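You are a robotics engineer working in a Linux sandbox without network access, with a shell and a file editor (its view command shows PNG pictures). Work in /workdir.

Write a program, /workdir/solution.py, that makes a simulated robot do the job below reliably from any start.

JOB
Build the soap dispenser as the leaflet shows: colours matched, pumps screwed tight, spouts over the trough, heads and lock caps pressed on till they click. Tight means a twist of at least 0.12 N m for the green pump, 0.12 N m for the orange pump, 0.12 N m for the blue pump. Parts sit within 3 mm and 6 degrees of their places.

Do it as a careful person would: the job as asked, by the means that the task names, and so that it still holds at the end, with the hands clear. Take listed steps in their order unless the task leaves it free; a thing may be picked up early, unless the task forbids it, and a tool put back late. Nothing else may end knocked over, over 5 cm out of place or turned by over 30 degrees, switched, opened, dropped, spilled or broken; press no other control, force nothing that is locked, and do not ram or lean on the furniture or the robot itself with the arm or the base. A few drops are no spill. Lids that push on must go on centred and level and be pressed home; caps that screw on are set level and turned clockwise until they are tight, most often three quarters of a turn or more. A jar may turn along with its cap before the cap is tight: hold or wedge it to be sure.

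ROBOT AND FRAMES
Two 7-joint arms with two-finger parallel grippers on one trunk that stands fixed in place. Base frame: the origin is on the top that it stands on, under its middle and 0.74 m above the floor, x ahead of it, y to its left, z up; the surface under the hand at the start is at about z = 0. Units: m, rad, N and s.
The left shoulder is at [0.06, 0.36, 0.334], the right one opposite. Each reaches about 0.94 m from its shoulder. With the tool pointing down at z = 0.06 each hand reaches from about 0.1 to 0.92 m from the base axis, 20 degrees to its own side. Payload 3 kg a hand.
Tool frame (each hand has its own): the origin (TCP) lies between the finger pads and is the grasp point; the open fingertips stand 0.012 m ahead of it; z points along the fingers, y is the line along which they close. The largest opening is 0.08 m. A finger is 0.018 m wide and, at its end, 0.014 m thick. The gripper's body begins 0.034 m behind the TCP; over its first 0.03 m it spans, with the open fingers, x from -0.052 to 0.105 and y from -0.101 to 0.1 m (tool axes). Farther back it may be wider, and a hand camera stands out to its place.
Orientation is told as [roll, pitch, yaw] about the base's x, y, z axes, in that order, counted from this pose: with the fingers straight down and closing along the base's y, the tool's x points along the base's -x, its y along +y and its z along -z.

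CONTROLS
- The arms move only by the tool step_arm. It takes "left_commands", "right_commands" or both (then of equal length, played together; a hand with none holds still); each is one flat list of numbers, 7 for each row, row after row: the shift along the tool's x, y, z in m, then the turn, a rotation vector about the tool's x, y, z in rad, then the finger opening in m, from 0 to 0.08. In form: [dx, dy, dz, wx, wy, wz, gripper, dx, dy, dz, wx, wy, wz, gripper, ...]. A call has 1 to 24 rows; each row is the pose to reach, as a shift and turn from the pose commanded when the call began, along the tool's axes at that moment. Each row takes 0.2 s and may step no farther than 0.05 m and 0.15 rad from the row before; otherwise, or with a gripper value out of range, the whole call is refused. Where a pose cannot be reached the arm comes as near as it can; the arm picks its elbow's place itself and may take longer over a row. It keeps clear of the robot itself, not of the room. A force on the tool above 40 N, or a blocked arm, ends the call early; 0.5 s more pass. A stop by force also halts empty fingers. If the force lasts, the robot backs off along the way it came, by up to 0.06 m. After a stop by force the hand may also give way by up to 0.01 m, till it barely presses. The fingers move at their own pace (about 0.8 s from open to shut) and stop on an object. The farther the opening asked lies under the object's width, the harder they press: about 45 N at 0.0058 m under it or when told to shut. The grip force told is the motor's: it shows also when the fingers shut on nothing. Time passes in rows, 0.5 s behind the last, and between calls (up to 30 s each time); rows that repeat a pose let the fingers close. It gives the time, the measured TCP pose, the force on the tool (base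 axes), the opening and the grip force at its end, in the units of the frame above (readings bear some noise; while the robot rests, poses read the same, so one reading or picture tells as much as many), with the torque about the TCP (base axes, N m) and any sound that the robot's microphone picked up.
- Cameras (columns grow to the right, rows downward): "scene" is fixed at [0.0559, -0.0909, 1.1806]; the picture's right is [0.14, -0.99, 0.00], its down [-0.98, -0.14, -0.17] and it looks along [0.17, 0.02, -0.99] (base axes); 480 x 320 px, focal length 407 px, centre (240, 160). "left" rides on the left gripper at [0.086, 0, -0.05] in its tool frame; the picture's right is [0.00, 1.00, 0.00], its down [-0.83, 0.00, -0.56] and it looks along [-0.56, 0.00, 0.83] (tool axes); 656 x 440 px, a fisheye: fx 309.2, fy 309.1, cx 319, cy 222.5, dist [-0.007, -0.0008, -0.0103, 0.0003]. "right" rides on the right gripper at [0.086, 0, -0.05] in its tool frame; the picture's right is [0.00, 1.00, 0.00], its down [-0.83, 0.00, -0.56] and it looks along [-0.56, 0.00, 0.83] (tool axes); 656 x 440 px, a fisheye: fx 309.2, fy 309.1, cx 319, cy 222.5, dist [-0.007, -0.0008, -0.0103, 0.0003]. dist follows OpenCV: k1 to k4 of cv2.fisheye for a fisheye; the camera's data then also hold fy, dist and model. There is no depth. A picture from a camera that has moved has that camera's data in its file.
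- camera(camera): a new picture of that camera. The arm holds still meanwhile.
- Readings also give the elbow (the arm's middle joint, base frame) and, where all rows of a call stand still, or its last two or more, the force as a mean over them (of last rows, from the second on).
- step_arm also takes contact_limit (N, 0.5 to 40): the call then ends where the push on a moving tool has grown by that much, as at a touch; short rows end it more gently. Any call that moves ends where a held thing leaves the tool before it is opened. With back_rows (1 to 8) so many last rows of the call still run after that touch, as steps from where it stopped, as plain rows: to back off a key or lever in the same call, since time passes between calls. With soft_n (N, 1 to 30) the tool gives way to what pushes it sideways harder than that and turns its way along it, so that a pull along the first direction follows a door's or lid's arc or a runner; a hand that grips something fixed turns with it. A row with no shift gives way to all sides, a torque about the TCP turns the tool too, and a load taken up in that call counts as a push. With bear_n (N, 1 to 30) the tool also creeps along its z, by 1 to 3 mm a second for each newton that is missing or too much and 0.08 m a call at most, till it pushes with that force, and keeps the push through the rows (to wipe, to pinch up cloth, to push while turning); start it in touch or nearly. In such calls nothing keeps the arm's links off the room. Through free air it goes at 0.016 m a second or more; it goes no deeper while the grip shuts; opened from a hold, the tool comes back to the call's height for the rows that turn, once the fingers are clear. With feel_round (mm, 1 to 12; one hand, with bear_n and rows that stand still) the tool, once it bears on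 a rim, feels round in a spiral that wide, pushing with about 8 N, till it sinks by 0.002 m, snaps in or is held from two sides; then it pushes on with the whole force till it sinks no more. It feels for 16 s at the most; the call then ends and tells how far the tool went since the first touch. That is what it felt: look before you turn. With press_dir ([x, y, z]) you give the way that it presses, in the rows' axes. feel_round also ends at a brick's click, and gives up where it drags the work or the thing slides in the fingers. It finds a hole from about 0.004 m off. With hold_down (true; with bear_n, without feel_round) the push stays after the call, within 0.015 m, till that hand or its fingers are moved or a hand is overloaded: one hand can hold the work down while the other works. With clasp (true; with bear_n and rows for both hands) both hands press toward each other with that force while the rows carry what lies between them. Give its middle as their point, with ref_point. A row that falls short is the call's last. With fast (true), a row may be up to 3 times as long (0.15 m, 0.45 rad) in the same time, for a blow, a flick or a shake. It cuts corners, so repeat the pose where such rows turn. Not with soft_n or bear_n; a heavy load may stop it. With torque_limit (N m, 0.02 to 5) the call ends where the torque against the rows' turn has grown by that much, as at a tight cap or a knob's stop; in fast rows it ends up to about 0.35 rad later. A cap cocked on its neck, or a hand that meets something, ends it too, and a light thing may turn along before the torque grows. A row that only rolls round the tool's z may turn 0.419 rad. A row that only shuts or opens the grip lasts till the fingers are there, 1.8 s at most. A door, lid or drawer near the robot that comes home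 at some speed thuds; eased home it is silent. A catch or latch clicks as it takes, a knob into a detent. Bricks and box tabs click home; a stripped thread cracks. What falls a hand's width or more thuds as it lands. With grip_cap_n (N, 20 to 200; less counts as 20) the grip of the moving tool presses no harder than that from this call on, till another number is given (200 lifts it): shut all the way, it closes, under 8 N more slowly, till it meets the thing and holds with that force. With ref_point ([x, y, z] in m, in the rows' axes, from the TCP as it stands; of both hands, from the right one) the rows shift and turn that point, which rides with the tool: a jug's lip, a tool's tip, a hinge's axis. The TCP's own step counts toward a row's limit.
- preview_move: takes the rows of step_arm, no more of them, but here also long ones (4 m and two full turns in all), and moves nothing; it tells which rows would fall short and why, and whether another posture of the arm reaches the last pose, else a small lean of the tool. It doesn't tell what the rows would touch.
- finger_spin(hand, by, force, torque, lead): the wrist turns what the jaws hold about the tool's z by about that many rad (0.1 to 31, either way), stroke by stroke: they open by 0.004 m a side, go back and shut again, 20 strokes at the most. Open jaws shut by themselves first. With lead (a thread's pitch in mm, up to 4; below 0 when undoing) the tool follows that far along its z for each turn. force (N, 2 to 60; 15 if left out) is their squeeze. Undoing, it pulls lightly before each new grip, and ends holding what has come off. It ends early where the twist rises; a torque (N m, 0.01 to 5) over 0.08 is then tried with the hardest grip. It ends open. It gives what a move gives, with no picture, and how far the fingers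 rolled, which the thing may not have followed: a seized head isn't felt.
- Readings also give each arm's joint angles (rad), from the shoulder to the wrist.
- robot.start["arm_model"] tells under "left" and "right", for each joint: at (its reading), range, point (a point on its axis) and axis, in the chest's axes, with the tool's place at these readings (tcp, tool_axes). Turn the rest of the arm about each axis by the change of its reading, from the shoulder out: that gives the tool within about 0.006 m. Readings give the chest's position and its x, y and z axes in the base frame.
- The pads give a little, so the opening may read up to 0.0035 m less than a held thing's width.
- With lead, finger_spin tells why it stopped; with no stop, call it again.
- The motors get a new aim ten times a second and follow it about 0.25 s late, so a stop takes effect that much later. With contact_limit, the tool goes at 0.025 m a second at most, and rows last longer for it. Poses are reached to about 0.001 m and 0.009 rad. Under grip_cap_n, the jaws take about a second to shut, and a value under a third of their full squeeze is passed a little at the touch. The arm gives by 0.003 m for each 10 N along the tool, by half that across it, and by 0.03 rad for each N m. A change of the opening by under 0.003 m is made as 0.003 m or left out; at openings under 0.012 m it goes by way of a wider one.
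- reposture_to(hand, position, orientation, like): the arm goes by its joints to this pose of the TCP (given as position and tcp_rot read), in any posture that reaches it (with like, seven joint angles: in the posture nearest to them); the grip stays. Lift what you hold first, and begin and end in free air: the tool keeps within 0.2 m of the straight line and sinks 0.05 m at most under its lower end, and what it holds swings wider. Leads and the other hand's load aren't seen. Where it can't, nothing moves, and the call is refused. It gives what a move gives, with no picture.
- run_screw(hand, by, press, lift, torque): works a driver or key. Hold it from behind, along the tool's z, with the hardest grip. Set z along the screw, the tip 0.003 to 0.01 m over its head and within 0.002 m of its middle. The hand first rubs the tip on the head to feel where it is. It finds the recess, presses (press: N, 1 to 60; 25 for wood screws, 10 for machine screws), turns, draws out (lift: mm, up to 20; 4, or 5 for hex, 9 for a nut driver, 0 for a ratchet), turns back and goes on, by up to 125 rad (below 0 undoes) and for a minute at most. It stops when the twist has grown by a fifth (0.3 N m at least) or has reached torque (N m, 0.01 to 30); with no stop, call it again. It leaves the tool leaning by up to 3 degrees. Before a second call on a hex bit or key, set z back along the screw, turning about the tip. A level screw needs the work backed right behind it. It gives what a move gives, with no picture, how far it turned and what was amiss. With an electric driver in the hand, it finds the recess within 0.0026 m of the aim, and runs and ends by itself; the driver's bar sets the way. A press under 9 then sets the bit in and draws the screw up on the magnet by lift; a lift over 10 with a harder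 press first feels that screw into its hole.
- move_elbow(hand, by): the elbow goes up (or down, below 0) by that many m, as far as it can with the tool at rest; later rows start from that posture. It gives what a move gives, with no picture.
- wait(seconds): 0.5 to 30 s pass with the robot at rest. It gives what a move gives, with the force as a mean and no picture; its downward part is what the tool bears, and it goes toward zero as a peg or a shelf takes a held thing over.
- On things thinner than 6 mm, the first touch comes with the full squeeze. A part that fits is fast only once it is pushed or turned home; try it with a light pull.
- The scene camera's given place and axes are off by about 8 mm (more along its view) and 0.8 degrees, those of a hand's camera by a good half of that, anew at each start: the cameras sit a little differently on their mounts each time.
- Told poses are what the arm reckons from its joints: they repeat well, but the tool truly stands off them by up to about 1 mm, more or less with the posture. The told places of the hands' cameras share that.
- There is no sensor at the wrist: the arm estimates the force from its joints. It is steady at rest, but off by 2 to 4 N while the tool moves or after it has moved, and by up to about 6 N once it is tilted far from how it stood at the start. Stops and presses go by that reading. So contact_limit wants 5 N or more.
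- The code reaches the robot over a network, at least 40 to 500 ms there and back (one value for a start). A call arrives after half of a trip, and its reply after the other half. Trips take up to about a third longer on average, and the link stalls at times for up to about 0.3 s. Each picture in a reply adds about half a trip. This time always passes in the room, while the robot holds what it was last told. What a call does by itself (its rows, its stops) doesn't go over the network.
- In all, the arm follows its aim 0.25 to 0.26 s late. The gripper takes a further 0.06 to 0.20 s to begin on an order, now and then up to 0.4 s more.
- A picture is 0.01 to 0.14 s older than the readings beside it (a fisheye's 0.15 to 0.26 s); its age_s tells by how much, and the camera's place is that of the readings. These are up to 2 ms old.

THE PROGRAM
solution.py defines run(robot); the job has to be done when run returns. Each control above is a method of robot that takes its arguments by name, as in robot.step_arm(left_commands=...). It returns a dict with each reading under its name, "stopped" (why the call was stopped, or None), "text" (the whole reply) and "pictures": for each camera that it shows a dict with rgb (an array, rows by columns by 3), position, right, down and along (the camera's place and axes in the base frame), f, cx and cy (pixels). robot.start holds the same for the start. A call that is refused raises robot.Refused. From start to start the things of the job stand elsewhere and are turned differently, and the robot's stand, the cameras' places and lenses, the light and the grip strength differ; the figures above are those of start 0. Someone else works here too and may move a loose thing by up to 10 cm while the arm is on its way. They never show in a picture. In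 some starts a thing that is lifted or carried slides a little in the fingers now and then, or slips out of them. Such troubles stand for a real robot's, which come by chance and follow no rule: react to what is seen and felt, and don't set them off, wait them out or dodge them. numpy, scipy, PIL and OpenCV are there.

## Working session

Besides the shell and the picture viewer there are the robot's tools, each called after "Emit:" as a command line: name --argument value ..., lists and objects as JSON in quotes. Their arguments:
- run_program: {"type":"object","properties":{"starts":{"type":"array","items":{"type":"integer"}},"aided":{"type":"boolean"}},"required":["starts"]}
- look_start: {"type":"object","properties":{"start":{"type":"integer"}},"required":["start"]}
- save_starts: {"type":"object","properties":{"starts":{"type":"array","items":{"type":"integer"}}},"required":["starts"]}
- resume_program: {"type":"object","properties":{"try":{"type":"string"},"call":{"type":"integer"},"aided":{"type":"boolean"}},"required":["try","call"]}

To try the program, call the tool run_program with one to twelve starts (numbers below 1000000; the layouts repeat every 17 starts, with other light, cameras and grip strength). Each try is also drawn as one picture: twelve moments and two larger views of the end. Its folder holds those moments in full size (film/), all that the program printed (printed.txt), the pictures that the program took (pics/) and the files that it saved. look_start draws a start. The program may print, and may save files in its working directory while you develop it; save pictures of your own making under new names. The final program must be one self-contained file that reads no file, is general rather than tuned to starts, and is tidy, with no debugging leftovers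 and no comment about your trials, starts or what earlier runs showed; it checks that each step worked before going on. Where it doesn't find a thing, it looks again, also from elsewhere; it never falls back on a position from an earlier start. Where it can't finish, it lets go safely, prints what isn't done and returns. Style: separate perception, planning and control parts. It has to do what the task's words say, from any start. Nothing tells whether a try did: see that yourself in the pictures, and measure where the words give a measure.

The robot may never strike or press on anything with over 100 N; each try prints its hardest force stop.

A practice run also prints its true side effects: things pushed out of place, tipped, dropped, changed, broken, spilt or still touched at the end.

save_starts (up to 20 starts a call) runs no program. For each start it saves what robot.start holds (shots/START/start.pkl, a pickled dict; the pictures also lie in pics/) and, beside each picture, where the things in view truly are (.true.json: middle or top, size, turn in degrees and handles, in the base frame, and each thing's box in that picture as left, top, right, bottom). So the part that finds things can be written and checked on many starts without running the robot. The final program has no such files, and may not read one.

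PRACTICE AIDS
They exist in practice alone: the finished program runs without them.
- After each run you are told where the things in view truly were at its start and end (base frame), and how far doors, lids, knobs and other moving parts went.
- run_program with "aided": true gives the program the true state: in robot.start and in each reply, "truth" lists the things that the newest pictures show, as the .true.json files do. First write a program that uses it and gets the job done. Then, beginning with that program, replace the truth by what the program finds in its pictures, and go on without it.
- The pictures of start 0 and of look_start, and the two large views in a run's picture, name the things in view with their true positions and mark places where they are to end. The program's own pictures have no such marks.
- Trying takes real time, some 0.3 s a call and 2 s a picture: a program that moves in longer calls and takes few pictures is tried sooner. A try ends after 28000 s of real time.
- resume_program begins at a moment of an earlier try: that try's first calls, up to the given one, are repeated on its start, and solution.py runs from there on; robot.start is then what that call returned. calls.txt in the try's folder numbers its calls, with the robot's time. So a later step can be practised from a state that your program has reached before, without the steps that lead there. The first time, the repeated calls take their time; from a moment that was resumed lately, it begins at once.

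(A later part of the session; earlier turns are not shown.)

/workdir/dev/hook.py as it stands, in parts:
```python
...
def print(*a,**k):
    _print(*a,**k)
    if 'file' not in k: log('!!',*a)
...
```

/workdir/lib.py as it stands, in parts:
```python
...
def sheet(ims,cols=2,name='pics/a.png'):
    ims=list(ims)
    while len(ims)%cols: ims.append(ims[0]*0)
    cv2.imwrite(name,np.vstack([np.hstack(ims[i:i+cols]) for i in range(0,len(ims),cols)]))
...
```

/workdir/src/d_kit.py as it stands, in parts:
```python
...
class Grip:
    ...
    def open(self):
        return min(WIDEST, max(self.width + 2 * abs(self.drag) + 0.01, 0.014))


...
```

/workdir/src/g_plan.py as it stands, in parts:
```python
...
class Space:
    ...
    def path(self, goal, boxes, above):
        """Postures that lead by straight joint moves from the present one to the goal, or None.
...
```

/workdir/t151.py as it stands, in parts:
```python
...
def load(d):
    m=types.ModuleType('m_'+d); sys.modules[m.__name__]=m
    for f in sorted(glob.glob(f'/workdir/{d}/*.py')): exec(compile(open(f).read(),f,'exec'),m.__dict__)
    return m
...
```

Emit:
run_program --starts '[98,124,67,74,118,137,138,139,140,141,162,171]' --aided false

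```text
start 98: the program ran to its end; ended at 2619 s after 1337 calls; force stops 7, the hardest at 44 N; side effects: none; picture: runs/055_start98/film.png
truly, at the start (base frame, m): dispenser stand middle [0.294, 0.168, 0.054], turned -88.0 degrees; green square bottle middle [0.447, 0.514, 0.051], turned 83.0 degrees; green name plate middle [0.218, 0.394, 0.022], turned -92.0 degrees; orange square bottle middle [0.382, 0.438, 0.051], turned 113.0 degrees; orange name plate middle [0.221, 0.464, 0.022], turned -92.0 degrees; blue square bottle middle [0.108, 0.54, 0.051], turned -24.0 degrees; blue name plate middle [0.223, 0.534, 0.022], turned -92.0 degrees; lock bar middle [0.456, 0.214, 0.015], turned -96.0 degrees; drip trough middle [0.334, 0.648, 0.009], turned 88.0 degrees; green pump middle [0.359, -0.242, 0.076], turned -87.0 degrees; green pump head middle [0.481, -0.156, 0.01], turned 10.0 degrees; orange pump middle [0.351, -0.102, 0.076], turned -87.0 degrees; orange pump head middle [0.323, -0.322, 0.01], turned 78.0 degrees; blue pump middle [0.355, -0.172, 0.076], turned -87.0 degrees; blue pump head middle [0.167, -0.014, 0.01], turned 135.0 degrees; lock cap middle [0.185, 0.208, 0.01], turned -41.0 degrees
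truly, at the end (base frame, m): dispenser stand middle [0.294, 0.168, 0.054], turned -88.0 degrees; green square bottle middle [0.319, 0.235, 0.061], turned 2.0 degrees; green name plate middle [0.283, 0.234, 0.026], turned 92.0 degrees; orange square bottle middle [0.321, 0.169, 0.061], turned 2.0 degrees; orange name plate middle [0.285, 0.168, 0.026], turned -88.0 degrees; blue square bottle middle [0.323, 0.103, 0.061], turned -178.0 degrees; blue name plate middle [0.286, 0.102, 0.026], turned -88.0 degrees; lock bar middle [0.321, 0.169, 0.095], turned -88.0 degrees; drip trough middle [0.257, 0.167, 0.019], turned -88.0 degrees; green pump middle [0.319, 0.235, 0.086], turned -99.0 degrees; green pump head middle [0.299, 0.234, 0.136], turned -87.0 degrees; orange pump middle [0.321, 0.169, 0.086], turned -70.0 degrees; orange pump head middle [0.301, 0.169, 0.136], turned -89.0 degrees; blue pump middle [0.323, 0.103, 0.086], turned -25.0 degrees; blue pump head middle [0.303, 0.102, 0.136], turned -88.0 degrees; lock cap middle [0.317, 0.282, 0.108], turned 35.0 degrees
green name plate: the green name plate is not seen where it should be
green name plate: it does not sit well
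trough: it does not sit well
 tap True z129.9 130.8/3S 130.4/14 130.3/22 130.3/27 129.5/30snap
green pump: the green pump is not seen where it should be
 tap True z129.9 129.7/2S 129.6/19 129.6/26 129.6/33 129.9/2S
 tap True z129.9 129.5/1S 129.4/14 129.4/20 129.5/26 129.5/32 129.6/6S
 tap True z158.5 158.2/4S 157.9/18 158.0/24 157.9/31 158.6/2S
 tap True z158.5 157.7/2S 158.1/15 158.1/21 158.0/26 157.9/33 157.8/4S
 tap True z158.5 158.2/1S 157.9/12 158.0/18 157.9/23 157.9/29 157.9/35 158.4/0S
 tap True z129.9 129.5/1S 129.4/18 129.4/26 129.4/33 129.9/2S
 tap True z129.9 129.5/2S 129.4/15 129.4/21 129.4/27 129.4/33 129.4/8S
the dispenser is built

start 124: the program ran to its end; ended at 1906 s after 1049 calls; force stops 7, the hardest at 45 N; side effects: none; picture: runs/055_start124/film.png
truly, at the start (base frame, m): dispenser stand middle [0.204, -0.088, 0.054], turned -61.0 degrees; green square bottle middle [0.391, 0.218, 0.051], turned 84.0 degrees; orange square bottle middle [0.348, 0.117, 0.051], turned 59.0 degrees; orange name plate middle [0.21, 0.229, 0.022], turned -91.0 degrees; blue square bottle middle [0.511, 0.249, 0.051], turned 176.0 degrees; lock bar middle [0.427, -0.059, 0.015], turned -72.0 degrees; drip trough middle [0.275, 0.33, 0.009], turned -92.0 degrees; green pump middle [0.384, -0.428, 0.076], turned -84.0 degrees; green pump head middle [0.228, -0.413, 0.018], turned 7.0 degrees; orange pump middle [0.369, -0.289, 0.076], turned -84.0 degrees; orange pump head middle [0.377, -0.51, 0.01], turned 82.0 degrees; blue pump middle [0.376, -0.359, 0.076], turned -84.0 degrees; blue pump head middle [0.487, -0.315, 0.01], turned -133.0 degrees; lock cap middle [0.395, -0.215, 0.01], turned 32.0 degrees; dispenser leaflet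 middle [0.621, -0.048, 0.133], turned -91.0 degrees; pump rest middle [0.376, -0.359, 0.045], turned -84.0 degrees
truly, at the end (base frame, m): dispenser stand middle [0.205, -0.086, 0.054], turned -62.0 degrees; green square bottle middle [0.197, -0.016, 0.061], turned 118.0 degrees; green name plate middle [0.165, -0.034, 0.026], turned -62.0 degrees; orange square bottle middle [0.229, -0.074, 0.061], turned 28.0 degrees; orange name plate middle [0.197, -0.091, 0.026], turned 118.0 degrees; blue square bottle middle [0.26, -0.132, 0.061], turned 118.0 degrees; blue name plate middle [0.228, -0.148, 0.026], turned 118.0 degrees; lock bar middle [0.228, -0.075, 0.095], turned 118.0 degrees; drip trough middle [0.173, -0.103, 0.019], turned 118.0 degrees; green pump middle [0.197, -0.016, 0.086], turned -71.0 degrees; green pump head middle [0.179, -0.025, 0.136], turned -63.0 degrees; orange pump middle [0.229, -0.074, 0.086], turned -116.0 degrees; orange pump head middle [0.211, -0.084, 0.136], turned -60.0 degrees; blue pump middle [0.26, -0.132, 0.086], turned -130.0 degrees; blue pump head middle [0.242, -0.142, 0.136], turned -61.0 degrees; lock cap middle [0.174, 0.026, 0.108], turned -95.0 degrees
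 tap True z129.9 129.8/3S 129.7/18 129.7/25 129.7/32 129.9/2S
 tap True z129.9 129.7/-0S 129.6/23 129.6/33 129.7/-0S
 tap True z158.5 158.2/3S 158.1/18 157.8/23 157.9/30 158.1/36 158.2/9S
 tap True z158.5 158.3/3S 158.1/18 158.0/26 157.8/34 158.0/8S
 tap True z158.5 159.1/4S 158.1/20 157.9/31 158.0/4S
 tap True z129.9 129.9/4S 129.8/19 129.6/25 129.6/32 129.7/7S
 tap True z129.9 129.8/3S 129.7/28 129.7/26S
the dispenser is built

start 67: the program ran to its end; ended at 1859 s after 1038 calls; force stops 7, the hardest at 46 N; side effects: none; picture: runs/055_start67/film.png
truly, at the start (base frame, m): dispenser stand middle [0.33, 0.25, 0.054], turned -95.0 degrees; green square bottle middle [0.295, 0.683, 0.051], turned 65.0 degrees; orange square bottle middle [0.403, 0.635, 0.051], turned 99.0 degrees; orange name plate middle [0.134, 0.556, 0.022], turned -122.0 degrees; blue square bottle middle [0.576, 0.564, 0.051], turned -42.0 degrees; blue name plate middle [0.171, 0.615, 0.022], turned -122.0 degrees; lock bar middle [0.457, 0.247, 0.015], turned -93.0 degrees; drip trough middle [0.41, 0.494, 0.009], turned -59.0 degrees; green pump middle [0.349, -0.083, 0.076], turned -94.0 degrees; green pump head middle [0.49, -0.009, 0.01], turned -157.0 degrees; orange pump middle [0.359, 0.056, 0.076], turned -94.0 degrees; orange pump head middle [0.157, 0.122, 0.01], turned -25.0 degrees; blue pump middle [0.354, -0.013, 0.076], turned -94.0 degrees; blue pump head middle [0.173, 0.262, 0.01], turned -160.0 degrees; lock cap middle [0.113, 0.218, 0.01], turned 2.0 degrees; lock cap middle [0.214, 0.332, 0.01], turned 7.0 degrees
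truly, at the end (base frame, m): dispenser stand middle [0.33, 0.25, 0.054], turned -95.0 degrees; green square bottle middle [0.362, 0.314, 0.061], turned -95.0 degrees; green name plate middle [0.326, 0.317, 0.026], turned 86.0 degrees; orange square bottle middle [0.357, 0.249, 0.061], turned -5.0 degrees; orange name plate middle [0.321, 0.25, 0.026], turned 85.0 degrees; blue square bottle middle [0.352, 0.183, 0.061], turned 86.0 degrees; blue name plate middle [0.315, 0.184, 0.026], turned -95.0 degrees; lock bar middle [0.357, 0.249, 0.095], turned 85.0 degrees; drip trough middle [0.293, 0.253, 0.019], turned 86.0 degrees; green pump middle [0.362, 0.314, 0.086], turned -114.0 degrees; green pump head middle [0.342, 0.316, 0.136], turned -94.0 degrees; orange pump middle [0.357, 0.249, 0.086], turned -158.0 degrees; orange pump head middle [0.337, 0.25, 0.136], turned -95.0 degrees; blue pump middle [0.352, 0.183, 0.086], turned -69.0 degrees; blue pump head middle [0.332, 0.184, 0.136], turned -94.0 degrees; lock cap middle [0.366, 0.361, 0.108], turned -64.0 degrees
green name plate: the left arm finds no free path
 tap True z129.9 130.9/0S 130.8/14 130.7/22 129.7/28snap
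 tap True z129.9 129.6/2S 129.6/16 129.6/23 129.6/30 129.9/1S
 tap True z129.9 129.5/0S 129.5/11 129.5/17 129.5/21 129.4/27 129.4/32 130.1/1S
 tap True z158.5 158.1/3S 157.9/16 157.9/22 158.0/28 158.0/35 158.4/2S
 tap True z158.5 158.3/-0S 158.1/12 157.9/17 158.1/23 158.1/28 158.0/34 158.2/5S
 tap True z158.5 158.3/2S 158.1/13 158.1/18 158.2/23 158.1/28 158.1/33 158.5/1S
 tap True z129.9 129.5/2S 129.5/16 129.5/23 129.5/30 129.5/3S
 tap True z129.9 129.5/1S 129.5/12 129.5/17 129.5/22 129.5/27 129.5/32 129.6/2S
the dispenser is built

start 74: the program ran to its end; ended at 3652 s after 1902 calls; force stops 3, the hardest at 45 N; side effects: none; picture: runs/055_start74/film.png
truly, at the start (base frame, m): dispenser stand middle [0.324, 0.302, 0.054], turned -96.0 degrees; green square bottle middle [0.262, 0.508, 0.051], turned -171.0 degrees; green name plate middle [0.233, 0.627, 0.022], turned -93.0 degrees; orange square bottle middle [0.377, 0.571, 0.051], turned 98.0 degrees; orange name plate middle [0.236, 0.697, 0.022], turned -93.0 degrees; blue square bottle middle [0.445, 0.621, 0.051], turned -174.0 degrees; blue name plate middle [0.239, 0.766, 0.022], turned -93.0 degrees; lock bar middle [0.477, 0.299, 0.015], turned -93.0 degrees; drip trough middle [0.315, 0.659, 0.009], turned -88.0 degrees; green pump middle [0.385, -0.038, 0.076], turned -83.0 degrees; green pump head middle [0.563, 0.035, 0.01], turned -71.0 degrees; orange pump middle [0.369, 0.101, 0.076], turned -83.0 degrees; orange pump head middle [0.13, 0.064, 0.01], turned 45.0 degrees; blue pump middle [0.377, 0.032, 0.076], turned -83.0 degrees; blue pump head middle [0.256, -0.104, 0.01], turned -76.0 degrees; lock cap middle [0.436, 0.491, 0.01], turned -122.0 degrees
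truly, at the end (base frame, m): dispenser stand middle [0.324, 0.303, 0.054], turned -96.0 degrees; green square bottle middle [0.358, 0.366, 0.061], turned -96.0 degrees; green name plate middle [0.321, 0.371, 0.026], turned 84.0 degrees; orange square bottle middle [0.351, 0.301, 0.061], turned -6.0 degrees; orange name plate middle [0.316, 0.304, 0.026], turned -96.0 degrees; blue square bottle middle [0.343, 0.235, 0.061], turned 82.0 degrees; blue name plate middle [0.308, 0.239, 0.026], turned -96.0 degrees; lock bar middle [0.351, 0.301, 0.095], turned 84.0 degrees; drip trough middle [0.288, 0.307, 0.019], turned -96.0 degrees; green pump middle [0.358, 0.366, 0.086], turned -60.0 degrees; green pump head middle [0.338, 0.368, 0.136], turned -97.0 degrees; orange pump middle [0.351, 0.301, 0.086], turned -59.0 degrees; orange pump head middle [0.301, 0.319, 0.028], turned 139.0 degrees; blue pump middle [0.343, 0.235, 0.086], turned -47.0 degrees; blue pump head middle [0.256, -0.104, 0.01], turned -76.0 degrees; lock cap middle [0.338, 0.188, 0.108], turned -173.0 degrees
green name plate: it does not sit well
lock bar: the stand is not seen where it should be
lock bar: the lock bar has slipped out of the fingers
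lock bar: it does not sit well
HEARD pop 1473.7
 tap True z129.9 131.1/0S 131.0/13 130.9/20 129.8/26snap
 tap True z129.9 129.6/1S 129.6/15 129.6/21 129.6/27 129.8/-1S
 tap True z129.9 130.0/1S 130.0/25 129.9/35 130.0/24S
orange pump head: the orange pump head is not seen where it should be
orange pump head: no hand can get at it
orange pump head: no hand can get at it
orange pump head: no hand can get at it
orange pump head: no hand can get at it
orange pump head: no hand can get at it
orange pump head: no hand can get at it
orange pump head: no hand can get at it
orange pump head: no hand can get at it
orange pump head: no hand can get at it
orange pump head: no hand can get at it
orange pump head: no hand can get at it
not done: orange pump head, blue pump head

start 118: the program ran to its end; ended at 1760 s after 1046 calls; force stops 7, the hardest at 44 N; side effects: none; picture: runs/055_start118/film.png
truly, at the start (base frame, m): dispenser stand middle [0.33, 0.25, 0.054], turned -95.0 degrees; green square bottle middle [0.295, 0.683, 0.051], turned 65.0 degrees; green name plate middle [0.096, 0.497, 0.022], turned -122.0 degrees; orange square bottle middle [0.403, 0.635, 0.051], turned 99.0 degrees; orange name plate middle [0.134, 0.556, 0.022], turned -122.0 degrees; blue square bottle middle [0.576, 0.564, 0.051], turned -42.0 degrees; blue name plate middle [0.171, 0.615, 0.022], turned -122.0 degrees; lock bar middle [0.457, 0.247, 0.015], turned -93.0 degrees; drip trough middle [0.41, 0.494, 0.009], turned -59.0 degrees; green pump middle [0.349, -0.083, 0.076], turned -94.0 degrees; green pump head middle [0.49, -0.009, 0.01], turned -157.0 degrees; orange pump middle [0.359, 0.056, 0.076], turned -94.0 degrees; orange pump head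 middle [0.157, 0.122, 0.01], turned -25.0 degrees; blue pump middle [0.354, -0.013, 0.076], turned -94.0 degrees; blue pump head middle [0.173, 0.262, 0.01], turned -160.0 degrees; lock cap middle [0.113, 0.218, 0.01], turned 2.0 degrees
truly, at the end (base frame, m): dispenser stand middle [0.33, 0.249, 0.054], turned -95.0 degrees; green square bottle middle [0.363, 0.312, 0.061], turned -95.0 degrees; green name plate middle [0.326, 0.316, 0.026], turned 85.0 degrees; orange square bottle middle [0.357, 0.247, 0.061], turned -5.0 degrees; orange name plate middle [0.321, 0.249, 0.026], turned 85.0 degrees; blue square bottle middle [0.351, 0.182, 0.061], turned -5.0 degrees; blue name plate middle [0.315, 0.185, 0.026], turned 85.0 degrees; lock bar middle [0.358, 0.248, 0.095], turned 85.0 degrees; drip trough middle [0.294, 0.253, 0.019], turned 85.0 degrees; green pump middle [0.363, 0.312, 0.086], turned -114.0 degrees; green pump head middle [0.342, 0.314, 0.136], turned -95.0 degrees; orange pump middle [0.357, 0.247, 0.086], turned -159.0 degrees; orange pump head middle [0.337, 0.249, 0.136], turned -95.0 degrees; blue pump middle [0.351, 0.182, 0.086], turned -25.0 degrees; blue pump head middle [0.331, 0.184, 0.136], turned -95.0 degrees; lock cap middle [0.347, 0.134, 0.108], turned -77.0 degrees
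lock bar: the lock bar has slipped out of the fingers
 tap True z129.9 129.5/0S 129.4/15 129.4/22 129.4/29 129.4/2S
 tap True z129.9 129.4/-0S 129.4/11 129.4/15 129.4/21 129.3/26 129.4/31 129.8/-1S
 tap True z158.5 158.0/-0S 157.8/13 157.6/19 157.7/24 157.6/31 157.8/1S
 tap True z158.5 158.2/-1S 157.9/10 157.8/16 157.9/22 157.8/28 157.7/34 157.9/-0S
 tap True z158.5 158.1/10 157.9/15 157.9/20 157.8/25 157.6/30 158.5/-2S
 tap True z129.9 129.6/0S 129.5/16 129.5/22 129.5/29 129.5/-0S
 tap True z129.9 129.5/-1S 129.5/10 129.5/15 129.4/20 129.4/25 129.4/30 130.2/-2S
the dispenser is built

start 137: the program ran to its end; ended at 2614 s after 1581 calls; force stops 7, the hardest at 42 N; side effects: none; picture: runs/055_start137/film.png
truly, at the start (base frame, m): dispenser stand middle [0.262, 0.3, 0.054], turned -90.0 degrees; green square bottle middle [0.29, 0.499, 0.051], turned -82.0 degrees; green name plate middle [0.159, 0.501, 0.022], turned -88.0 degrees; orange square bottle middle [0.067, 0.619, 0.051], turned 82.0 degrees; orange name plate middle [0.158, 0.571, 0.022], turned -88.0 degrees; blue square bottle middle [0.334, 0.579, 0.051], turned -34.0 degrees; blue name plate middle [0.156, 0.641, 0.022], turned -88.0 degrees; lock bar middle [0.404, 0.255, 0.015], turned -94.0 degrees; drip trough middle [0.227, 0.612, 0.009], turned 94.0 degrees; green pump middle [0.309, -0.079, 0.076], turned -97.0 degrees; green pump head middle [0.026, 0.176, 0.01], turned 179.0 degrees; orange pump middle [0.327, 0.06, 0.076], turned -97.0 degrees; orange pump head middle [0.151, 0.123, 0.01], turned -7.0 degrees; blue pump middle [0.318, -0.009, 0.076], turned -97.0 degrees; blue pump head middle [0.456, -0.018, 0.01], turned -132.0 degrees; lock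 cap middle [0.398, 0.455, 0.01], turned -175.0 degrees
truly, at the end (base frame, m): dispenser stand middle [0.262, 0.3, 0.054], turned -90.0 degrees; green square bottle middle [0.289, 0.367, 0.061], turned 0.0 degrees; green name plate middle [0.252, 0.366, 0.026], turned 90.0 degrees; orange square bottle middle [0.288, 0.3, 0.061], turned -89.0 degrees; orange name plate middle [0.252, 0.301, 0.026], turned -90.0 degrees; blue square bottle middle [0.289, 0.235, 0.061], turned -180.0 degrees; blue name plate middle [0.253, 0.234, 0.026], turned 90.0 degrees; lock bar middle [0.289, 0.3, 0.095], turned -90.0 degrees; drip trough middle [0.225, 0.3, 0.019], turned -90.0 degrees; green pump middle [0.289, 0.367, 0.086], turned -142.0 degrees; green pump head middle [0.269, 0.367, 0.136], turned -90.0 degrees; orange pump middle [0.288, 0.3, 0.086], turned -66.0 degrees; orange pump head middle [0.268, 0.299, 0.136], turned -88.0 degrees; blue pump middle [0.289, 0.235, 0.086], turned -53.0 degrees; blue pump head middle [0.269, 0.235, 0.136], turned -89.0 degrees; lock cap middle [0.288, 0.413, 0.108], turned -44.0 degrees
green name plate: the left arm finds no free path
a view is left out: the left arm finds no free path
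blue name plate: it does not sit well
 tap True z129.9 131.3/0S 131.1/14 131.0/20 129.8/25snap
green pump: the green pump is not seen where it should be
 tap True z129.9 130.0/0S 129.9/15 129.9/21 129.9/27 129.9/34 130.0/0S
 tap True z132.8 TILT 133.0/2S 132.9/13 132.9/18 132.9/23 132.8/28 132.8/33 133.3/4S
 tap True z158.5 158.7/1S 158.5/13 158.4/18 158.1/24 158.4/31 158.6/1S
 tap True z158.5 158.6/-0S 158.5/12 158.3/18 158.4/24 158.5/30 159.0/-1S
 tap False
green pump head: the green pump head is not seen where it should be
 tap True z158.5 158.4/1S 158.6/11 158.5/15 158.2/21 158.2/26 158.2/32 158.4/3S
 tap True z129.9 130.0/0S 129.9/15 129.9/21 129.9/28 130.2/0S
 tap False z132.8 TILT 132.8/2S 132.8/13 132.8/17 132.7/21 132.7/26 132.7/31 132.7/36
lock cap: it does not click home
 tap False z132.8 TILT 132.7/2S 132.6/12 132.6/17 132.5/22 132.5/27 132.5/33 132.5/38
lock cap: it does not click home
 tap False z132.8 TILT 133.0/2S 133.0/13 133.0/18 132.9/23 132.9/28 132.9/33 132.7/37
lock cap: it does not click home
 tap False z132.8 TILT 132.8/1S 132.8/13 132.8/19 132.7/23 132.7/28 132.7/33 132.7/38
lock cap: it does not click home
 tap True z132.8 TILT 132.7/2S 132.7/14 132.6/18 132.6/24 132.6/28 132.6/33 133.0/3S
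orange pump head: it is hard to make out
the dispenser is built

start 138: the program ran to its end; ended at 1992 s after 1139 calls; force stops 7, the hardest at 46 N; side effects: none; picture: runs/055_start138/film.png
truly, at the start (base frame, m): dispenser stand middle [0.318, -0.077, 0.054], turned -96.0 degrees; green square bottle middle [0.096, 0.217, 0.051], turned 135.0 degrees; green name plate middle [0.239, 0.191, 0.022], turned -85.0 degrees; orange square bottle middle [0.391, 0.297, 0.051], turned -91.0 degrees; blue square bottle middle [0.44, 0.411, 0.051], turned 47.0 degrees; lock bar middle [0.453, -0.013, 0.015], turned -98.0 degrees; drip trough middle [0.318, 0.19, 0.009], turned -95.0 degrees; green pump middle [0.351, -0.428, 0.076], turned -94.0 degrees; green pump head middle [0.239, -0.399, 0.01], turned 174.0 degrees; orange pump middle [0.36, -0.288, 0.076], turned -94.0 degrees; orange pump head middle [0.216, -0.201, 0.01], turned -178.0 degrees; blue pump middle [0.356, -0.358, 0.076], turned -94.0 degrees; blue pump head middle [0.475, -0.247, 0.01], turned 147.0 degrees; lock cap middle [0.128, 0.147, 0.01], turned -175.0 degrees; lock cap middle [0.176, -0.058, 0.01], turned -42.0 degrees; dispenser leaflet middle [0.63, -0.055, 0.133], turned -88.0 degrees
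truly, at the end (base frame, m): dispenser stand middle [0.319, -0.076, 0.054], turned -96.0 degrees; green square bottle middle [0.352, -0.014, 0.061], turned -96.0 degrees; green name plate middle [0.316, -0.009, 0.026], turned -95.0 degrees; orange square bottle middle [0.345, -0.08, 0.061], turned -6.0 degrees; orange name plate middle [0.309, -0.075, 0.026], turned -96.0 degrees; blue square bottle middle [0.339, -0.145, 0.061], turned -96.0 degrees; blue name plate middle [0.303, -0.141, 0.026], turned 84.0 degrees; lock bar middle [0.345, -0.08, 0.095], turned -96.0 degrees; drip trough middle [0.283, -0.072, 0.019], turned -95.0 degrees; green pump middle [0.352, -0.014, 0.086], turned -24.0 degrees; green pump head middle [0.332, -0.012, 0.136], turned -96.0 degrees; orange pump middle [0.345, -0.08, 0.086], turned -99.0 degrees; orange pump head middle [0.325, -0.078, 0.136], turned -95.0 degrees; blue pump middle [0.339, -0.145, 0.086], turned -99.0 degrees; blue pump head middle [0.319, -0.144, 0.136], turned -95.0 degrees; lock cap middle [0.356, 0.033, 0.108], turned -161.0 degrees
HEARD pop 845.5
 tap True z129.9 130.7/2S 130.5/17 130.4/24 129.4/31snap
lock cap: the lock cap is not seen where it should be
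 tap True z129.9 129.8/-0S 129.8/14 129.8/20 129.8/26 130.4/-0S
 tap True z129.9 130.0/-1S 130.0/17 130.0/24 129.9/32 130.0/5S
 tap True z158.5 158.6/1S 158.4/14 158.2/20 158.3/26 158.2/34 158.5/2S
 tap True z158.5 158.4/0S 158.2/14 158.1/21 158.2/27 158.4/2S
 tap True z158.5 158.3/-2S 158.1/14 158.1/21 157.9/28 158.1/35 158.2/2S
 tap True z129.9 129.9/-1S 129.9/12 129.9/19 129.9/26 129.9/32 129.7/1S
 tap True z129.9 129.8/-0S 129.8/18 129.7/25 129.7/33 129.7/-0S
the dispenser is built

start 139: the program ran to its end; ended at 2259 s after 1242 calls; force stops 7, the hardest at 43 N; side effects: none; picture: runs/055_start139/film.png
truly, at the start (base frame, m): dispenser stand middle [0.282, -0.279, 0.054], turned -93.0 degrees; green square bottle middle [0.531, 0.056, 0.051], turned -139.0 degrees; green name plate middle [0.115, -0.149, 0.022], turned -93.0 degrees; orange square bottle middle [0.361, -0.089, 0.051], turned 174.0 degrees; orange name plate middle [0.118, -0.079, 0.022], turned -93.0 degrees; blue square bottle middle [0.358, 0.2, 0.051], turned -36.0 degrees; blue name plate middle [0.122, -0.009, 0.022], turned -93.0 degrees; lock bar middle [0.441, -0.24, 0.015], turned -93.0 degrees; drip trough middle [0.273, -0.006, 0.009], turned -86.0 degrees; green pump middle [0.413, -0.576, 0.076], turned -88.0 degrees; green pump head middle [0.154, -0.658, 0.01], turned 154.0 degrees; orange pump middle [0.408, -0.436, 0.076], turned -88.0 degrees; orange pump head middle [0.189, -0.58, 0.01], turned 87.0 degrees; blue pump middle [0.411, -0.506, 0.076], turned -88.0 degrees; blue pump head middle [0.139, -0.465, 0.01], turned -23.0 degrees; lock cap middle [0.337, 0.01, 0.01], turned 163.0 degrees
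truly, at the end (base frame, m): dispenser stand middle [0.281, -0.279, 0.054], turned -93.0 degrees; green square bottle middle [0.311, -0.215, 0.061], turned -93.0 degrees; green name plate middle [0.274, -0.213, 0.026], turned -93.0 degrees; orange square bottle middle [0.308, -0.281, 0.061], turned 87.0 degrees; orange name plate middle [0.271, -0.279, 0.026], turned 87.0 degrees; blue square bottle middle [0.303, -0.347, 0.061], turned 87.0 degrees; blue name plate middle [0.269, -0.344, 0.026], turned -93.0 degrees; lock bar middle [0.307, -0.281, 0.095], turned 87.0 degrees; drip trough middle [0.245, -0.278, 0.019], turned -93.0 degrees; green pump middle [0.311, -0.215, 0.086], turned -33.0 degrees; green pump head middle [0.291, -0.214, 0.136], turned -92.0 degrees; orange pump middle [0.308, -0.281, 0.086], turned -90.0 degrees; orange pump head middle [0.288, -0.28, 0.136], turned -92.0 degrees; blue pump middle [0.303, -0.347, 0.086], turned -91.0 degrees; blue pump head middle [0.283, -0.346, 0.136], turned -93.0 degrees; lock cap middle [0.301, -0.393, 0.108], turned 118.0 degrees
green name plate: it does not get to its seat
lock cap: the lock cap is not seen where it should be
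 tap True z129.9 129.9/4S 129.9/15 129.9/20 129.9/25 129.9/30 129.9/4S
 tap True z129.9 129.8/2S 129.8/17 129.8/24 129.7/30 130.1/1S
 tap True z158.5 158.3/2S 158.2/14 158.4/18 158.3/23 158.2/29 158.0/34 158.3/2S
 tap True z158.5 158.3/4S 158.2/16 158.4/21 158.2/27 158.2/33 158.1/6S
 tap True z158.5 158.4/4S 158.2/17 158.3/23 158.3/28 158.2/35 158.2/7S
 tap True z129.9 129.9/3S 129.9/14 129.9/19 129.9/24 129.9/29 129.8/34 129.8/3S
 tap True z129.9 129.8/5S 129.8/20 129.8/26 129.8/33 129.9/2S
the dispenser is built

start 140: the program ran to its end; ended at 2189 s after 1288 calls; force stops 8, the hardest at 46 N; side effects: none; picture: runs/055_start140/film.png
truly, at the start (base frame, m): dispenser stand middle [0.333, -0.12, 0.054], turned 87.0 degrees; green square bottle middle [0.442, 0.119, 0.051], turned -21.0 degrees; green name plate middle [0.279, 0.116, 0.022], turned -71.0 degrees; orange square bottle middle [0.152, -0.136, 0.051], turned -18.0 degrees; orange name plate middle [0.256, 0.182, 0.022], turned -71.0 degrees; blue square bottle middle [0.17, -0.013, 0.051], turned -176.0 degrees; blue name plate middle [0.233, 0.248, 0.022], turned -71.0 degrees; lock bar middle [0.476, -0.129, 0.015], turned -95.0 degrees; drip trough middle [0.369, 0.199, 0.009], turned -86.0 degrees; green pump middle [0.42, -0.498, 0.076], turned -128.0 degrees; green pump head middle [0.231, -0.307, 0.01], turned -102.0 degrees; orange pump middle [0.506, -0.387, 0.076], turned -128.0 degrees; orange pump head middle [0.283, -0.597, 0.01], turned 100.0 degrees; blue pump middle [0.463, -0.443, 0.076], turned -128.0 degrees; blue pump head middle [0.417, -0.637, 0.01], turned 106.0 degrees; pump rest middle [0.463, -0.443, 0.045], turned -128.0 degrees
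truly, at the end (base frame, m): dispenser stand middle [0.333, -0.12, 0.054], turned 87.0 degrees; green square bottle middle [0.304, -0.185, 0.061], turned -93.0 degrees; green name plate middle [0.339, -0.187, 0.026], turned 87.0 degrees; orange square bottle middle [0.307, -0.119, 0.061], turned -2.0 degrees; orange name plate middle [0.343, -0.12, 0.026], turned -93.0 degrees; blue square bottle middle [0.311, -0.053, 0.061], turned -93.0 degrees; blue name plate middle [0.347, -0.055, 0.026], turned -93.0 degrees; lock bar middle [0.306, -0.119, 0.095], turned -93.0 degrees; drip trough middle [0.37, -0.122, 0.019], turned -93.0 degrees; green pump middle [0.304, -0.185, 0.086], turned -100.0 degrees; green pump head middle [0.324, -0.187, 0.136], turned 87.0 degrees; orange pump middle [0.307, -0.119, 0.086], turned -70.0 degrees; orange pump head middle [0.327, -0.12, 0.136], turned 87.0 degrees; blue pump middle [0.311, -0.053, 0.086], turned 11.0 degrees; blue pump head middle [0.331, -0.054, 0.136], turned 87.0 degrees; lock cap middle [0.301, -0.232, 0.108], turned -153.0 degrees
green name plate: the green name plate has slipped out of the fingers
blue name plate: it does not sit well
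 tap True z129.9 129.8/-0S 129.7/17 129.7/26 129.7/33 130.1/0S
 tap True z129.9 129.6/1S 129.5/14 129.5/20 129.5/26 129.8/33 129.8/5S
orange pump head: the orange pump head is not seen where it should be
 tap True z158.5 159.0/1S 158.6/15 158.1/21 158.2/30 158.2/5S
 tap True z158.5 158.7/1S 158.3/15 158.1/21 158.2/26 158.2/34 158.1/2S
 tap True z158.5 158.2/2S 158.0/14 158.0/20 158.2/27 157.9/34 158.4/-0S
 tap True z129.9 129.7/0S 129.6/18 129.6/26 129.6/33 130.3/1S
 tap True z129.9 129.9/1S 129.8/15 129.8/20 129.8/27 129.8/33 130.6/-0S
the dispenser is built

start 141: the program ran to its end; ended at 1805 s after 1109 calls; force stops 9, the hardest at 47 N; side effects: none; picture: runs/055_start141/film.png
truly, at the start (base frame, m): dispenser stand middle [0.204, -0.088, 0.054], turned -61.0 degrees; green square bottle middle [0.392, 0.218, 0.051], turned 84.0 degrees; green name plate middle [0.21, 0.159, 0.022], turned -91.0 degrees; orange square bottle middle [0.348, 0.117, 0.051], turned 59.0 degrees; orange name plate middle [0.21, 0.229, 0.022], turned -91.0 degrees; blue square bottle middle [0.511, 0.249, 0.051], turned 176.0 degrees; blue name plate middle [0.211, 0.299, 0.022], turned -91.0 degrees; lock bar middle [0.427, -0.059, 0.015], turned -72.0 degrees; drip trough middle [0.276, 0.33, 0.009], turned -92.0 degrees; green pump middle [0.384, -0.428, 0.076], turned -84.0 degrees; green pump head middle [0.228, -0.413, 0.018], turned 7.0 degrees; orange pump middle [0.369, -0.289, 0.076], turned -84.0 degrees; orange pump head middle [0.377, -0.51, 0.01], turned 82.0 degrees; blue pump middle [0.376, -0.359, 0.076], turned -84.0 degrees; blue pump head middle [0.487, -0.315, 0.01], turned -133.0 degrees; lock cap middle [0.16, 0.088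, 0.01], turned -108.0 degrees
truly, at the end (base frame, m): dispenser stand middle [0.204, -0.088, 0.054], turned -61.0 degrees; green square bottle middle [0.195, -0.017, 0.061], turned 121.0 degrees; green name plate middle [0.163, -0.035, 0.026], turned -61.0 degrees; orange square bottle middle [0.228, -0.076, 0.061], turned 119.0 degrees; orange name plate middle [0.196, -0.093, 0.026], turned 119.0 degrees; blue square bottle middle [0.26, -0.133, 0.061], turned 119.0 degrees; blue name plate middle [0.228, -0.149, 0.026], turned 119.0 degrees; lock bar middle [0.227, -0.075, 0.095], turned -61.0 degrees; drip trough middle [0.171, -0.106, 0.019], turned 119.0 degrees; green pump middle [0.195, -0.017, 0.086], turned -69.0 degrees; green pump head middle [0.178, -0.028, 0.136], turned -59.0 degrees; orange pump middle [0.228, -0.076, 0.086], turned -55.0 degrees; orange pump head middle [0.21, -0.086, 0.136], turned -60.0 degrees; blue pump middle [0.26, -0.133, 0.086], turned -70.0 degrees; blue pump head middle [0.242, -0.143, 0.136], turned -61.0 degrees; lock cap middle [0.172, 0.024, 0.108], turned -159.0 degrees
lock cap: the lock cap is not seen where it should be
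 tap True z129.9 130.0/-0S 130.0/14 129.9/22 129.9/29 130.0/12S
 tap True z129.9 130.1/-0S 129.8/27 129.9/-0S
 tap True z158.5 158.6/-2S 158.4/13 158.3/19 158.3/26 158.2/34 158.5/0S
 tap True z158.5 158.5/2S 158.2/18 158.2/25 158.1/32 158.3/6S
 tap True z158.5 158.4/0S 158.3/19 158.1/30 158.4/4S
 tap True z129.9 129.9/0S 129.9/15 129.9/22 129.8/29 129.8/36 130.1/-0S
 tap True z129.9 129.8/0S 129.7/26 129.8/2S
the dispenser is built

start 162: the program ran to its end; ended at 2287 s after 1332 calls; force stops 7, the hardest at 43 N; side effects: none; picture: runs/055_start162/film.png
truly, at the start (base frame, m): dispenser stand middle [0.327, 0.226, 0.054], turned -93.0 degrees; green square bottle middle [0.559, 0.633, 0.051], turned 45.0 degrees; green name plate middle [0.206, 0.404, 0.022], turned -84.0 degrees; orange square bottle middle [0.175, 0.225, 0.051], turned 139.0 degrees; orange name plate middle [0.199, 0.474, 0.022], turned -84.0 degrees; blue square bottle middle [0.443, 0.627, 0.051], turned 27.0 degrees; blue name plate middle [0.192, 0.543, 0.022], turned -84.0 degrees; lock bar middle [0.455, 0.248, 0.015], turned -86.0 degrees; drip trough middle [0.324, 0.587, 0.009], turned 103.0 degrees; green pump middle [0.373, -0.169, 0.076], turned -85.0 degrees; green pump head middle [0.196, -0.093, 0.01], turned 134.0 degrees; orange pump middle [0.361, -0.029, 0.076], turned -85.0 degrees; orange pump head middle [0.455, 0.006, 0.01], turned -28.0 degrees; blue pump middle [0.367, -0.099, 0.076], turned -85.0 degrees; blue pump head middle [0.151, 0.099, 0.01], turned -49.0 degrees; lock cap middle [0.168, 0.61, 0.01], turned 133.0 degrees
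truly, at the end (base frame, m): dispenser stand middle [0.327, 0.226, 0.054], turned -93.0 degrees; green square bottle middle [0.358, 0.291, 0.061], turned 177.0 degrees; green name plate middle [0.321, 0.292, 0.026], turned 87.0 degrees; orange square bottle middle [0.354, 0.224, 0.061], turned 87.0 degrees; orange name plate middle [0.318, 0.227, 0.026], turned 87.0 degrees; blue square bottle middle [0.351, 0.159, 0.061], turned -93.0 degrees; blue name plate middle [0.314, 0.161, 0.026], turned -93.0 degrees; lock bar middle [0.354, 0.225, 0.095], turned 87.0 degrees; drip trough middle [0.291, 0.228, 0.019], turned 87.0 degrees; green pump middle [0.358, 0.291, 0.086], turned -44.0 degrees; green pump head middle [0.337, 0.292, 0.136], turned -93.0 degrees; orange pump middle [0.354, 0.224, 0.086], turned -58.0 degrees; orange pump head middle [0.334, 0.225, 0.136], turned -92.0 degrees; blue pump middle [0.351, 0.159, 0.086], turned -73.0 degrees; blue pump head middle [0.331, 0.16, 0.136], turned -93.0 degrees; lock cap middle [0.348, 0.111, 0.108], turned 36.0 degrees
orange name plate: the orange name plate has slipped out of the fingers
orange name plate: the orange name plate is not seen where it should be
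orange name plate: the orange name plate is not seen where it should be
 tap True z129.9 129.5/0S 129.5/16 129.4/23 129.4/29 129.8/-2S
 tap True z129.9 129.5/-0S 129.5/11 129.5/16 129.5/22 129.5/27 129.5/32 129.3/1S
 tap True z158.5 158.2/2S 158.0/15 157.9/21 157.8/28 157.9/34 158.1/3S
 tap True z158.5 158.1/-2S 157.9/11 157.9/17 157.9/24 157.7/30 158.0/0S
 tap True z158.5 157.8/10 158.1/14 158.0/20 157.8/26 157.8/31 157.9/-0S
 tap True z129.9 129.6/-1S 129.6/15 129.6/21 129.5/28 129.4/1S
 tap True z129.9 129.6/1S 129.5/11 129.5/16 129.5/22 129.5/27 129.5/32 129.5/4S
the dispenser is built

start 171: the program ran to its end; ended at 5323 s after 2959 calls; force stops 7, the hardest at 45 N; side effects: none; picture: runs/055_start171/film.png
truly, at the start (base frame, m): dispenser stand middle [0.262, 0.3, 0.054], turned -90.0 degrees; green square bottle middle [0.29, 0.499, 0.051], turned -82.0 degrees; green name plate middle [0.159, 0.501, 0.022], turned -88.0 degrees; orange square bottle middle [0.067, 0.619, 0.051], turned 82.0 degrees; orange name plate middle [0.158, 0.571, 0.022], turned -88.0 degrees; blue square bottle middle [0.334, 0.579, 0.051], turned -34.0 degrees; blue name plate middle [0.156, 0.641, 0.022], turned -88.0 degrees; lock bar middle [0.404, 0.255, 0.015], turned -94.0 degrees; drip trough middle [0.227, 0.612, 0.009], turned 94.0 degrees; green pump middle [0.309, -0.079, 0.076], turned -97.0 degrees; green pump head middle [0.026, 0.176, 0.01], turned 179.0 degrees; orange pump middle [0.327, 0.06, 0.076], turned -97.0 degrees; orange pump head middle [0.151, 0.123, 0.01], turned -7.0 degrees; blue pump middle [0.318, -0.009, 0.076], turned -97.0 degrees; blue pump head middle [0.456, -0.018, 0.01], turned -132.0 degrees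; lock cap middle [0.398, 0.455, 0.01], turned -175.0 degrees
truly, at the end (base frame, m): dispenser stand middle [0.261, 0.298, 0.054], turned -91.0 degrees; green square bottle middle [0.289, 0.365, 0.061], turned 179.0 degrees; green name plate middle [0.252, 0.364, 0.026], turned 89.0 degrees; orange square bottle middle [0.288, 0.299, 0.061], turned -1.0 degrees; orange name plate middle [0.252, 0.298, 0.026], turned -91.0 degrees; blue square bottle middle [0.288, 0.232, 0.061], turned 179.0 degrees; blue name plate middle [0.251, 0.233, 0.026], turned -91.0 degrees; lock bar middle [0.288, 0.298, 0.095], turned -91.0 degrees; drip trough middle [0.225, 0.299, 0.019], turned -91.0 degrees; green pump middle [0.289, 0.365, 0.086], turned -128.0 degrees; green pump head middle [0.269, 0.365, 0.136], turned -91.0 degrees; orange pump middle [0.288, 0.299, 0.086], turned -53.0 degrees; orange pump head middle [0.268, 0.299, 0.136], turned -92.0 degrees; blue pump middle [0.288, 0.232, 0.086], turned -131.0 degrees; blue pump head middle [0.267, 0.232, 0.136], turned -90.0 degrees; lock cap middle [0.286, 0.185, 0.108], turned 170.0 degrees
green name plate: the green name plate has slipped out of the fingers
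green name plate: the green name plate has slipped out of the fingers
green name plate: the green name plate is not seen where it should be
green name plate: the green name plate is not seen where it should be
green name plate: the green name plate is not seen where it should be
green name plate: the green name plate is not seen where it should be
green name plate: the green name plate is not seen where it should be
green name plate: the green name plate has slipped out of the fingers
green name plate: the green name plate is not seen where it should be
green name plate: the green name plate is not seen where it should be
green name plate: the green name plate has slipped out of the fingers
orange bottle: the orange bottle has slipped out of the fingers
 tap True z129.9 130.0/1S 130.0/15 130.1/22 130.1/28 129.9/34 130.0/0S
 tap False z132.8 TILT 133.4/-2S 133.3/10 133.5/15 133.5/20 133.3/24 133.2/28 133.2/33
lock cap: it does not click home
 tap False z132.8 TILT 133.2/-0S 133.4/11 133.4/15 133.3/22 133.2/26 133.4/28 133.5/33
lock cap: it does not click home
 tap True z132.8 TILT 133.5/-1S 133.4/10 133.4/15 133.4/20 133.4/24 133.4/30 133.5/1S
 tap True z158.5 159.1/0S 158.9/13 158.7/18 158.5/26 158.4/32 158.6/4S
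 tap True z158.5 159.2/0S 159.0/12 158.7/19 158.8/24 158.7/30 158.9/36 159.4/-0S
 tap True z158.5 159.1/1S 159.0/12 158.8/18 158.8/23 158.7/28 158.8/32 159.0/3S
 tap True z129.9 130.0/1S 130.0/15 130.0/22 130.2/29 130.2/34 129.9/10S
 tap False z132.8 TILT 133.5/-1S 133.4/10 133.4/15 133.4/20 133.4/24 133.4/29 133.4/34
lock cap: it does not click home
 tap False z132.8 TILT 133.4/1S 133.3/12 133.3/17 133.3/22 133.3/25 133.3/28 133.3/34
lock cap: it does not click home
 tap False z132.8 TILT 133.3/7 133.3/12 133.3/15 133.3/19 133.3/23 133.5/29 133.5/33
lock cap: it does not click home
 tap False z132.8 TILT 133.5/-1S 133.4/9 133.4/13 133.4/19 133.4/23 133.4/27 133.4/33
lock cap: it does not click home
 tap False z132.8 TILT 133.5/-1S 133.6/10 133.6/14 133.6/19 133.6/25 133.6/30 133.6/34
lock cap: it does not click home
 tap False z132.8 TILT 133.6/-0S 133.5/12 133.5/16 133.5/20 133.5/26 133.5/29 133.5/33
lock cap: it does not click home
 tap True z132.8 TILT 133.5/-1S 133.4/11 133.4/15 133.4/19 133.3/25 133.3/30 133.5/-1S
the dispenser is built
```

```bash
cd /workdir; cat > t163.py <<'EOF'
from lib import *
import json
run='runs/055_start74'
fs=sorted(glob.glob(f'{run}/pics/*.json'),key=lambda f:int(os.path.basename(f).split('_')[0]))
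for f in fs:
    n=int(os.path.basename(f).split('_')[0])
    if 1050<n<1420:
        p=json.load(open(f)); print(os.path.basename(f)[:-5],np.round(p['position'],2),end='; ')
EOF
python t163.py
```

```text
1098_right [ 0.36 -0.05  0.27]; 1102_right [ 0.36 -0.05  0.27]; 1110_right [0.38 0.16 0.29]; 1113_right [0.38 0.16 0.19]; 1121_right [0.38 0.16 0.3 ]; 1125_right [0.34 0.15 0.23]; 1196_right [0.5  0.01 0.2 ]; 1200_right [0.5  0.01 0.12]; 1207_right [0.27 0.38 0.25]; 1210_right [0.27 0.37 0.21]; 1220_right [0.27 0.37 0.23]; 1227_right [0.22 0.04 0.17]; 1231_right [0.23 0.04 0.08]; 1240_right [0.24 0.26 0.21]; 1243_right [0.26 0.27 0.17]; 1254_right [0.25 0.26 0.2 ]; 1258_left [0.3  0.36 0.71]; 1260_right [0.25 0.26 0.2 ]; 1265_left [0.31 0.36 0.63]; 1268_left [0.3  0.36 0.7 ]; 1271_right [ 0.31 -0.36  0.63]; 1274_right [ 0.3  -0.36  0.7 ]; 1278_left [ 0.13 -0.09  0.35]; 1281_left [0.42 0.17 0.35]; 1286_left [0.42 0.43 0.35]; 1290_left [0.13 0.43 0.35]; 1294_left [0.42 0.69 0.35]; 1298_left [0.13 0.69 0.35]; 1303_right [ 0.42 -0.08  0.36]; 1306_right [0.33 0.2  0.3 ]; 1309_right [0.35 0.3  0.35]; 1313_right [0.46 0.23 0.32]; 1316_right [0.28 0.2  0.31]; 1319_right [0.25 0.37 0.32]; 1325_left [0.29 0.3  0.3 ]; 1331_right [0.41 0.4  0.26]; 1334_right [0.38 0.18 0.26]; 1338_right [0.29 0.3  0.31]; 1341_left [0.3  0.36 0.71]; 1343_right [0.29 0.3  0.31]; 1348_left [0.31 0.36 0.63]; 1351_left [0.3  0.36 0.71]; 1354_right [ 0.31 -0.36  0.63]; 1357_right [ 0.3  -0.36  0.71]; 1360_left [0.42 0.17 0.35]; 1363_left [0.42 0.43 0.35]; 1366_left [0.42 0.69 0.35]; 1369_left [0.13 0.69 0.35]; 1374_right [ 0.42 -0.08  0.36]; 1378_right [0.3  0.33 0.3 ]; 1382_right [0.28 0.05 0.3 ]; 1385_right [ 0.13 -0.08  0.36]; 1389_right [0.43 0.38 0.26]; 1392_right [0.37 0.16 0.26]; 1395_right [0.15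 0.22 0.26]; 1399_right [0.29 0.3  0.3 ]; 1401_left [0.3  0.36 0.7 ]; 1403_right [0.29 0.3  0.3 ]; 1409_left [0.31 0.36 0.63]; 1412_left [0.3  0.36 0.71]; 1415_right [ 0.31 -0.36  0.63]; 1418_right [ 0.3  -0.36  0.71]; 
```

```bash
cd /workdir; cat > t164.py <<'EOF'
from lib import *
run='runs/055_start74'
sheet([cv2.resize(cv2.imread(f'{run}/pics/{n}_right.png'),None,fx=0.8,fy=0.8) for n in (1231,1240,1243,1254,1309,1338)],3)
EOF
python t164.py; grep -n "" runs/055_start74/calls.txt | awk -F'[: ]' '$2>=1135 && $2<=1200 {printf "%s %s %s; ",$2,$3,$5}'
```

```text
1135 2131.5 wait; 1136 2131.8 camera; 1137 2133.3 step_arm; 1138 2135.9 step_arm; 1139 2137.7 step_arm; 1140 2139.4 step_arm; 1141 2141.3 step_arm; 1142 2143.3 step_arm; 1143 2144.8 step_arm; 1144 2146.0 wait; 1145 2146.3 camera; 1146 2147.7 step_arm; 1147 2149.3 step_arm; 1148 2154.5 reposture_to; 1149 2156.9 reposture_to; 1150 2158.8 reposture_to; 1151 2160.1 wait; 1152 2160.4 camera; 1153 2162.2 step_arm; 1154 2166.5 step_arm; 1155 2167.8 wait; 1156 2168.1 camera; 1157 2171.1 step_arm; 1158 2172.5 step_arm; 1159 2173.9 step_arm; 1160 2176.2 step_arm; 1161 2178.2 reposture_to; 1162 2180.8 reposture_to; 1163 2183.4 reposture_to; 1164 2184.7 wait; 1165 2185.0 camera; 1166 2189.0 step_arm; 1167 2190.2 wait; 1168 2190.5 camera; 1169 2192.2 step_arm; 1170 2194.1 step_arm; 1171 2211.5 step_arm; 1172 2213.3 step_arm; 1173 2215.1 step_arm; 1174 2216.9 step_arm; 1175 2218.7 step_arm; 1176 2221.3 step_arm; 1177 2222.7 step_arm; 1178 2224.0 wait; 1179 2224.3 camera; 1180 2225.7 step_arm; 1181 2227.1 step_arm; 1182 2228.7 wait; 1183 2229.0 camera; 1184 2230.4 wait; 1185 2230.7 camera; 1186 2233.6 reposture_to; 1187 2236.3 reposture_to; 1188 2237.6 reposture_to; 1189 2238.9 wait; 1190 2239.2 camera; 1191 2240.7 reposture_to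; 1192 2242.0 wait; 1193 2242.2 camera; 1194 2243.8 reposture_to; 1195 2245.1 wait; 1196 2245.4 camera; 1197 2246.9 reposture_to; 1198 2248.2 wait; 1199 2248.5 camera; 1200 2251.0 reposture_to; 
```

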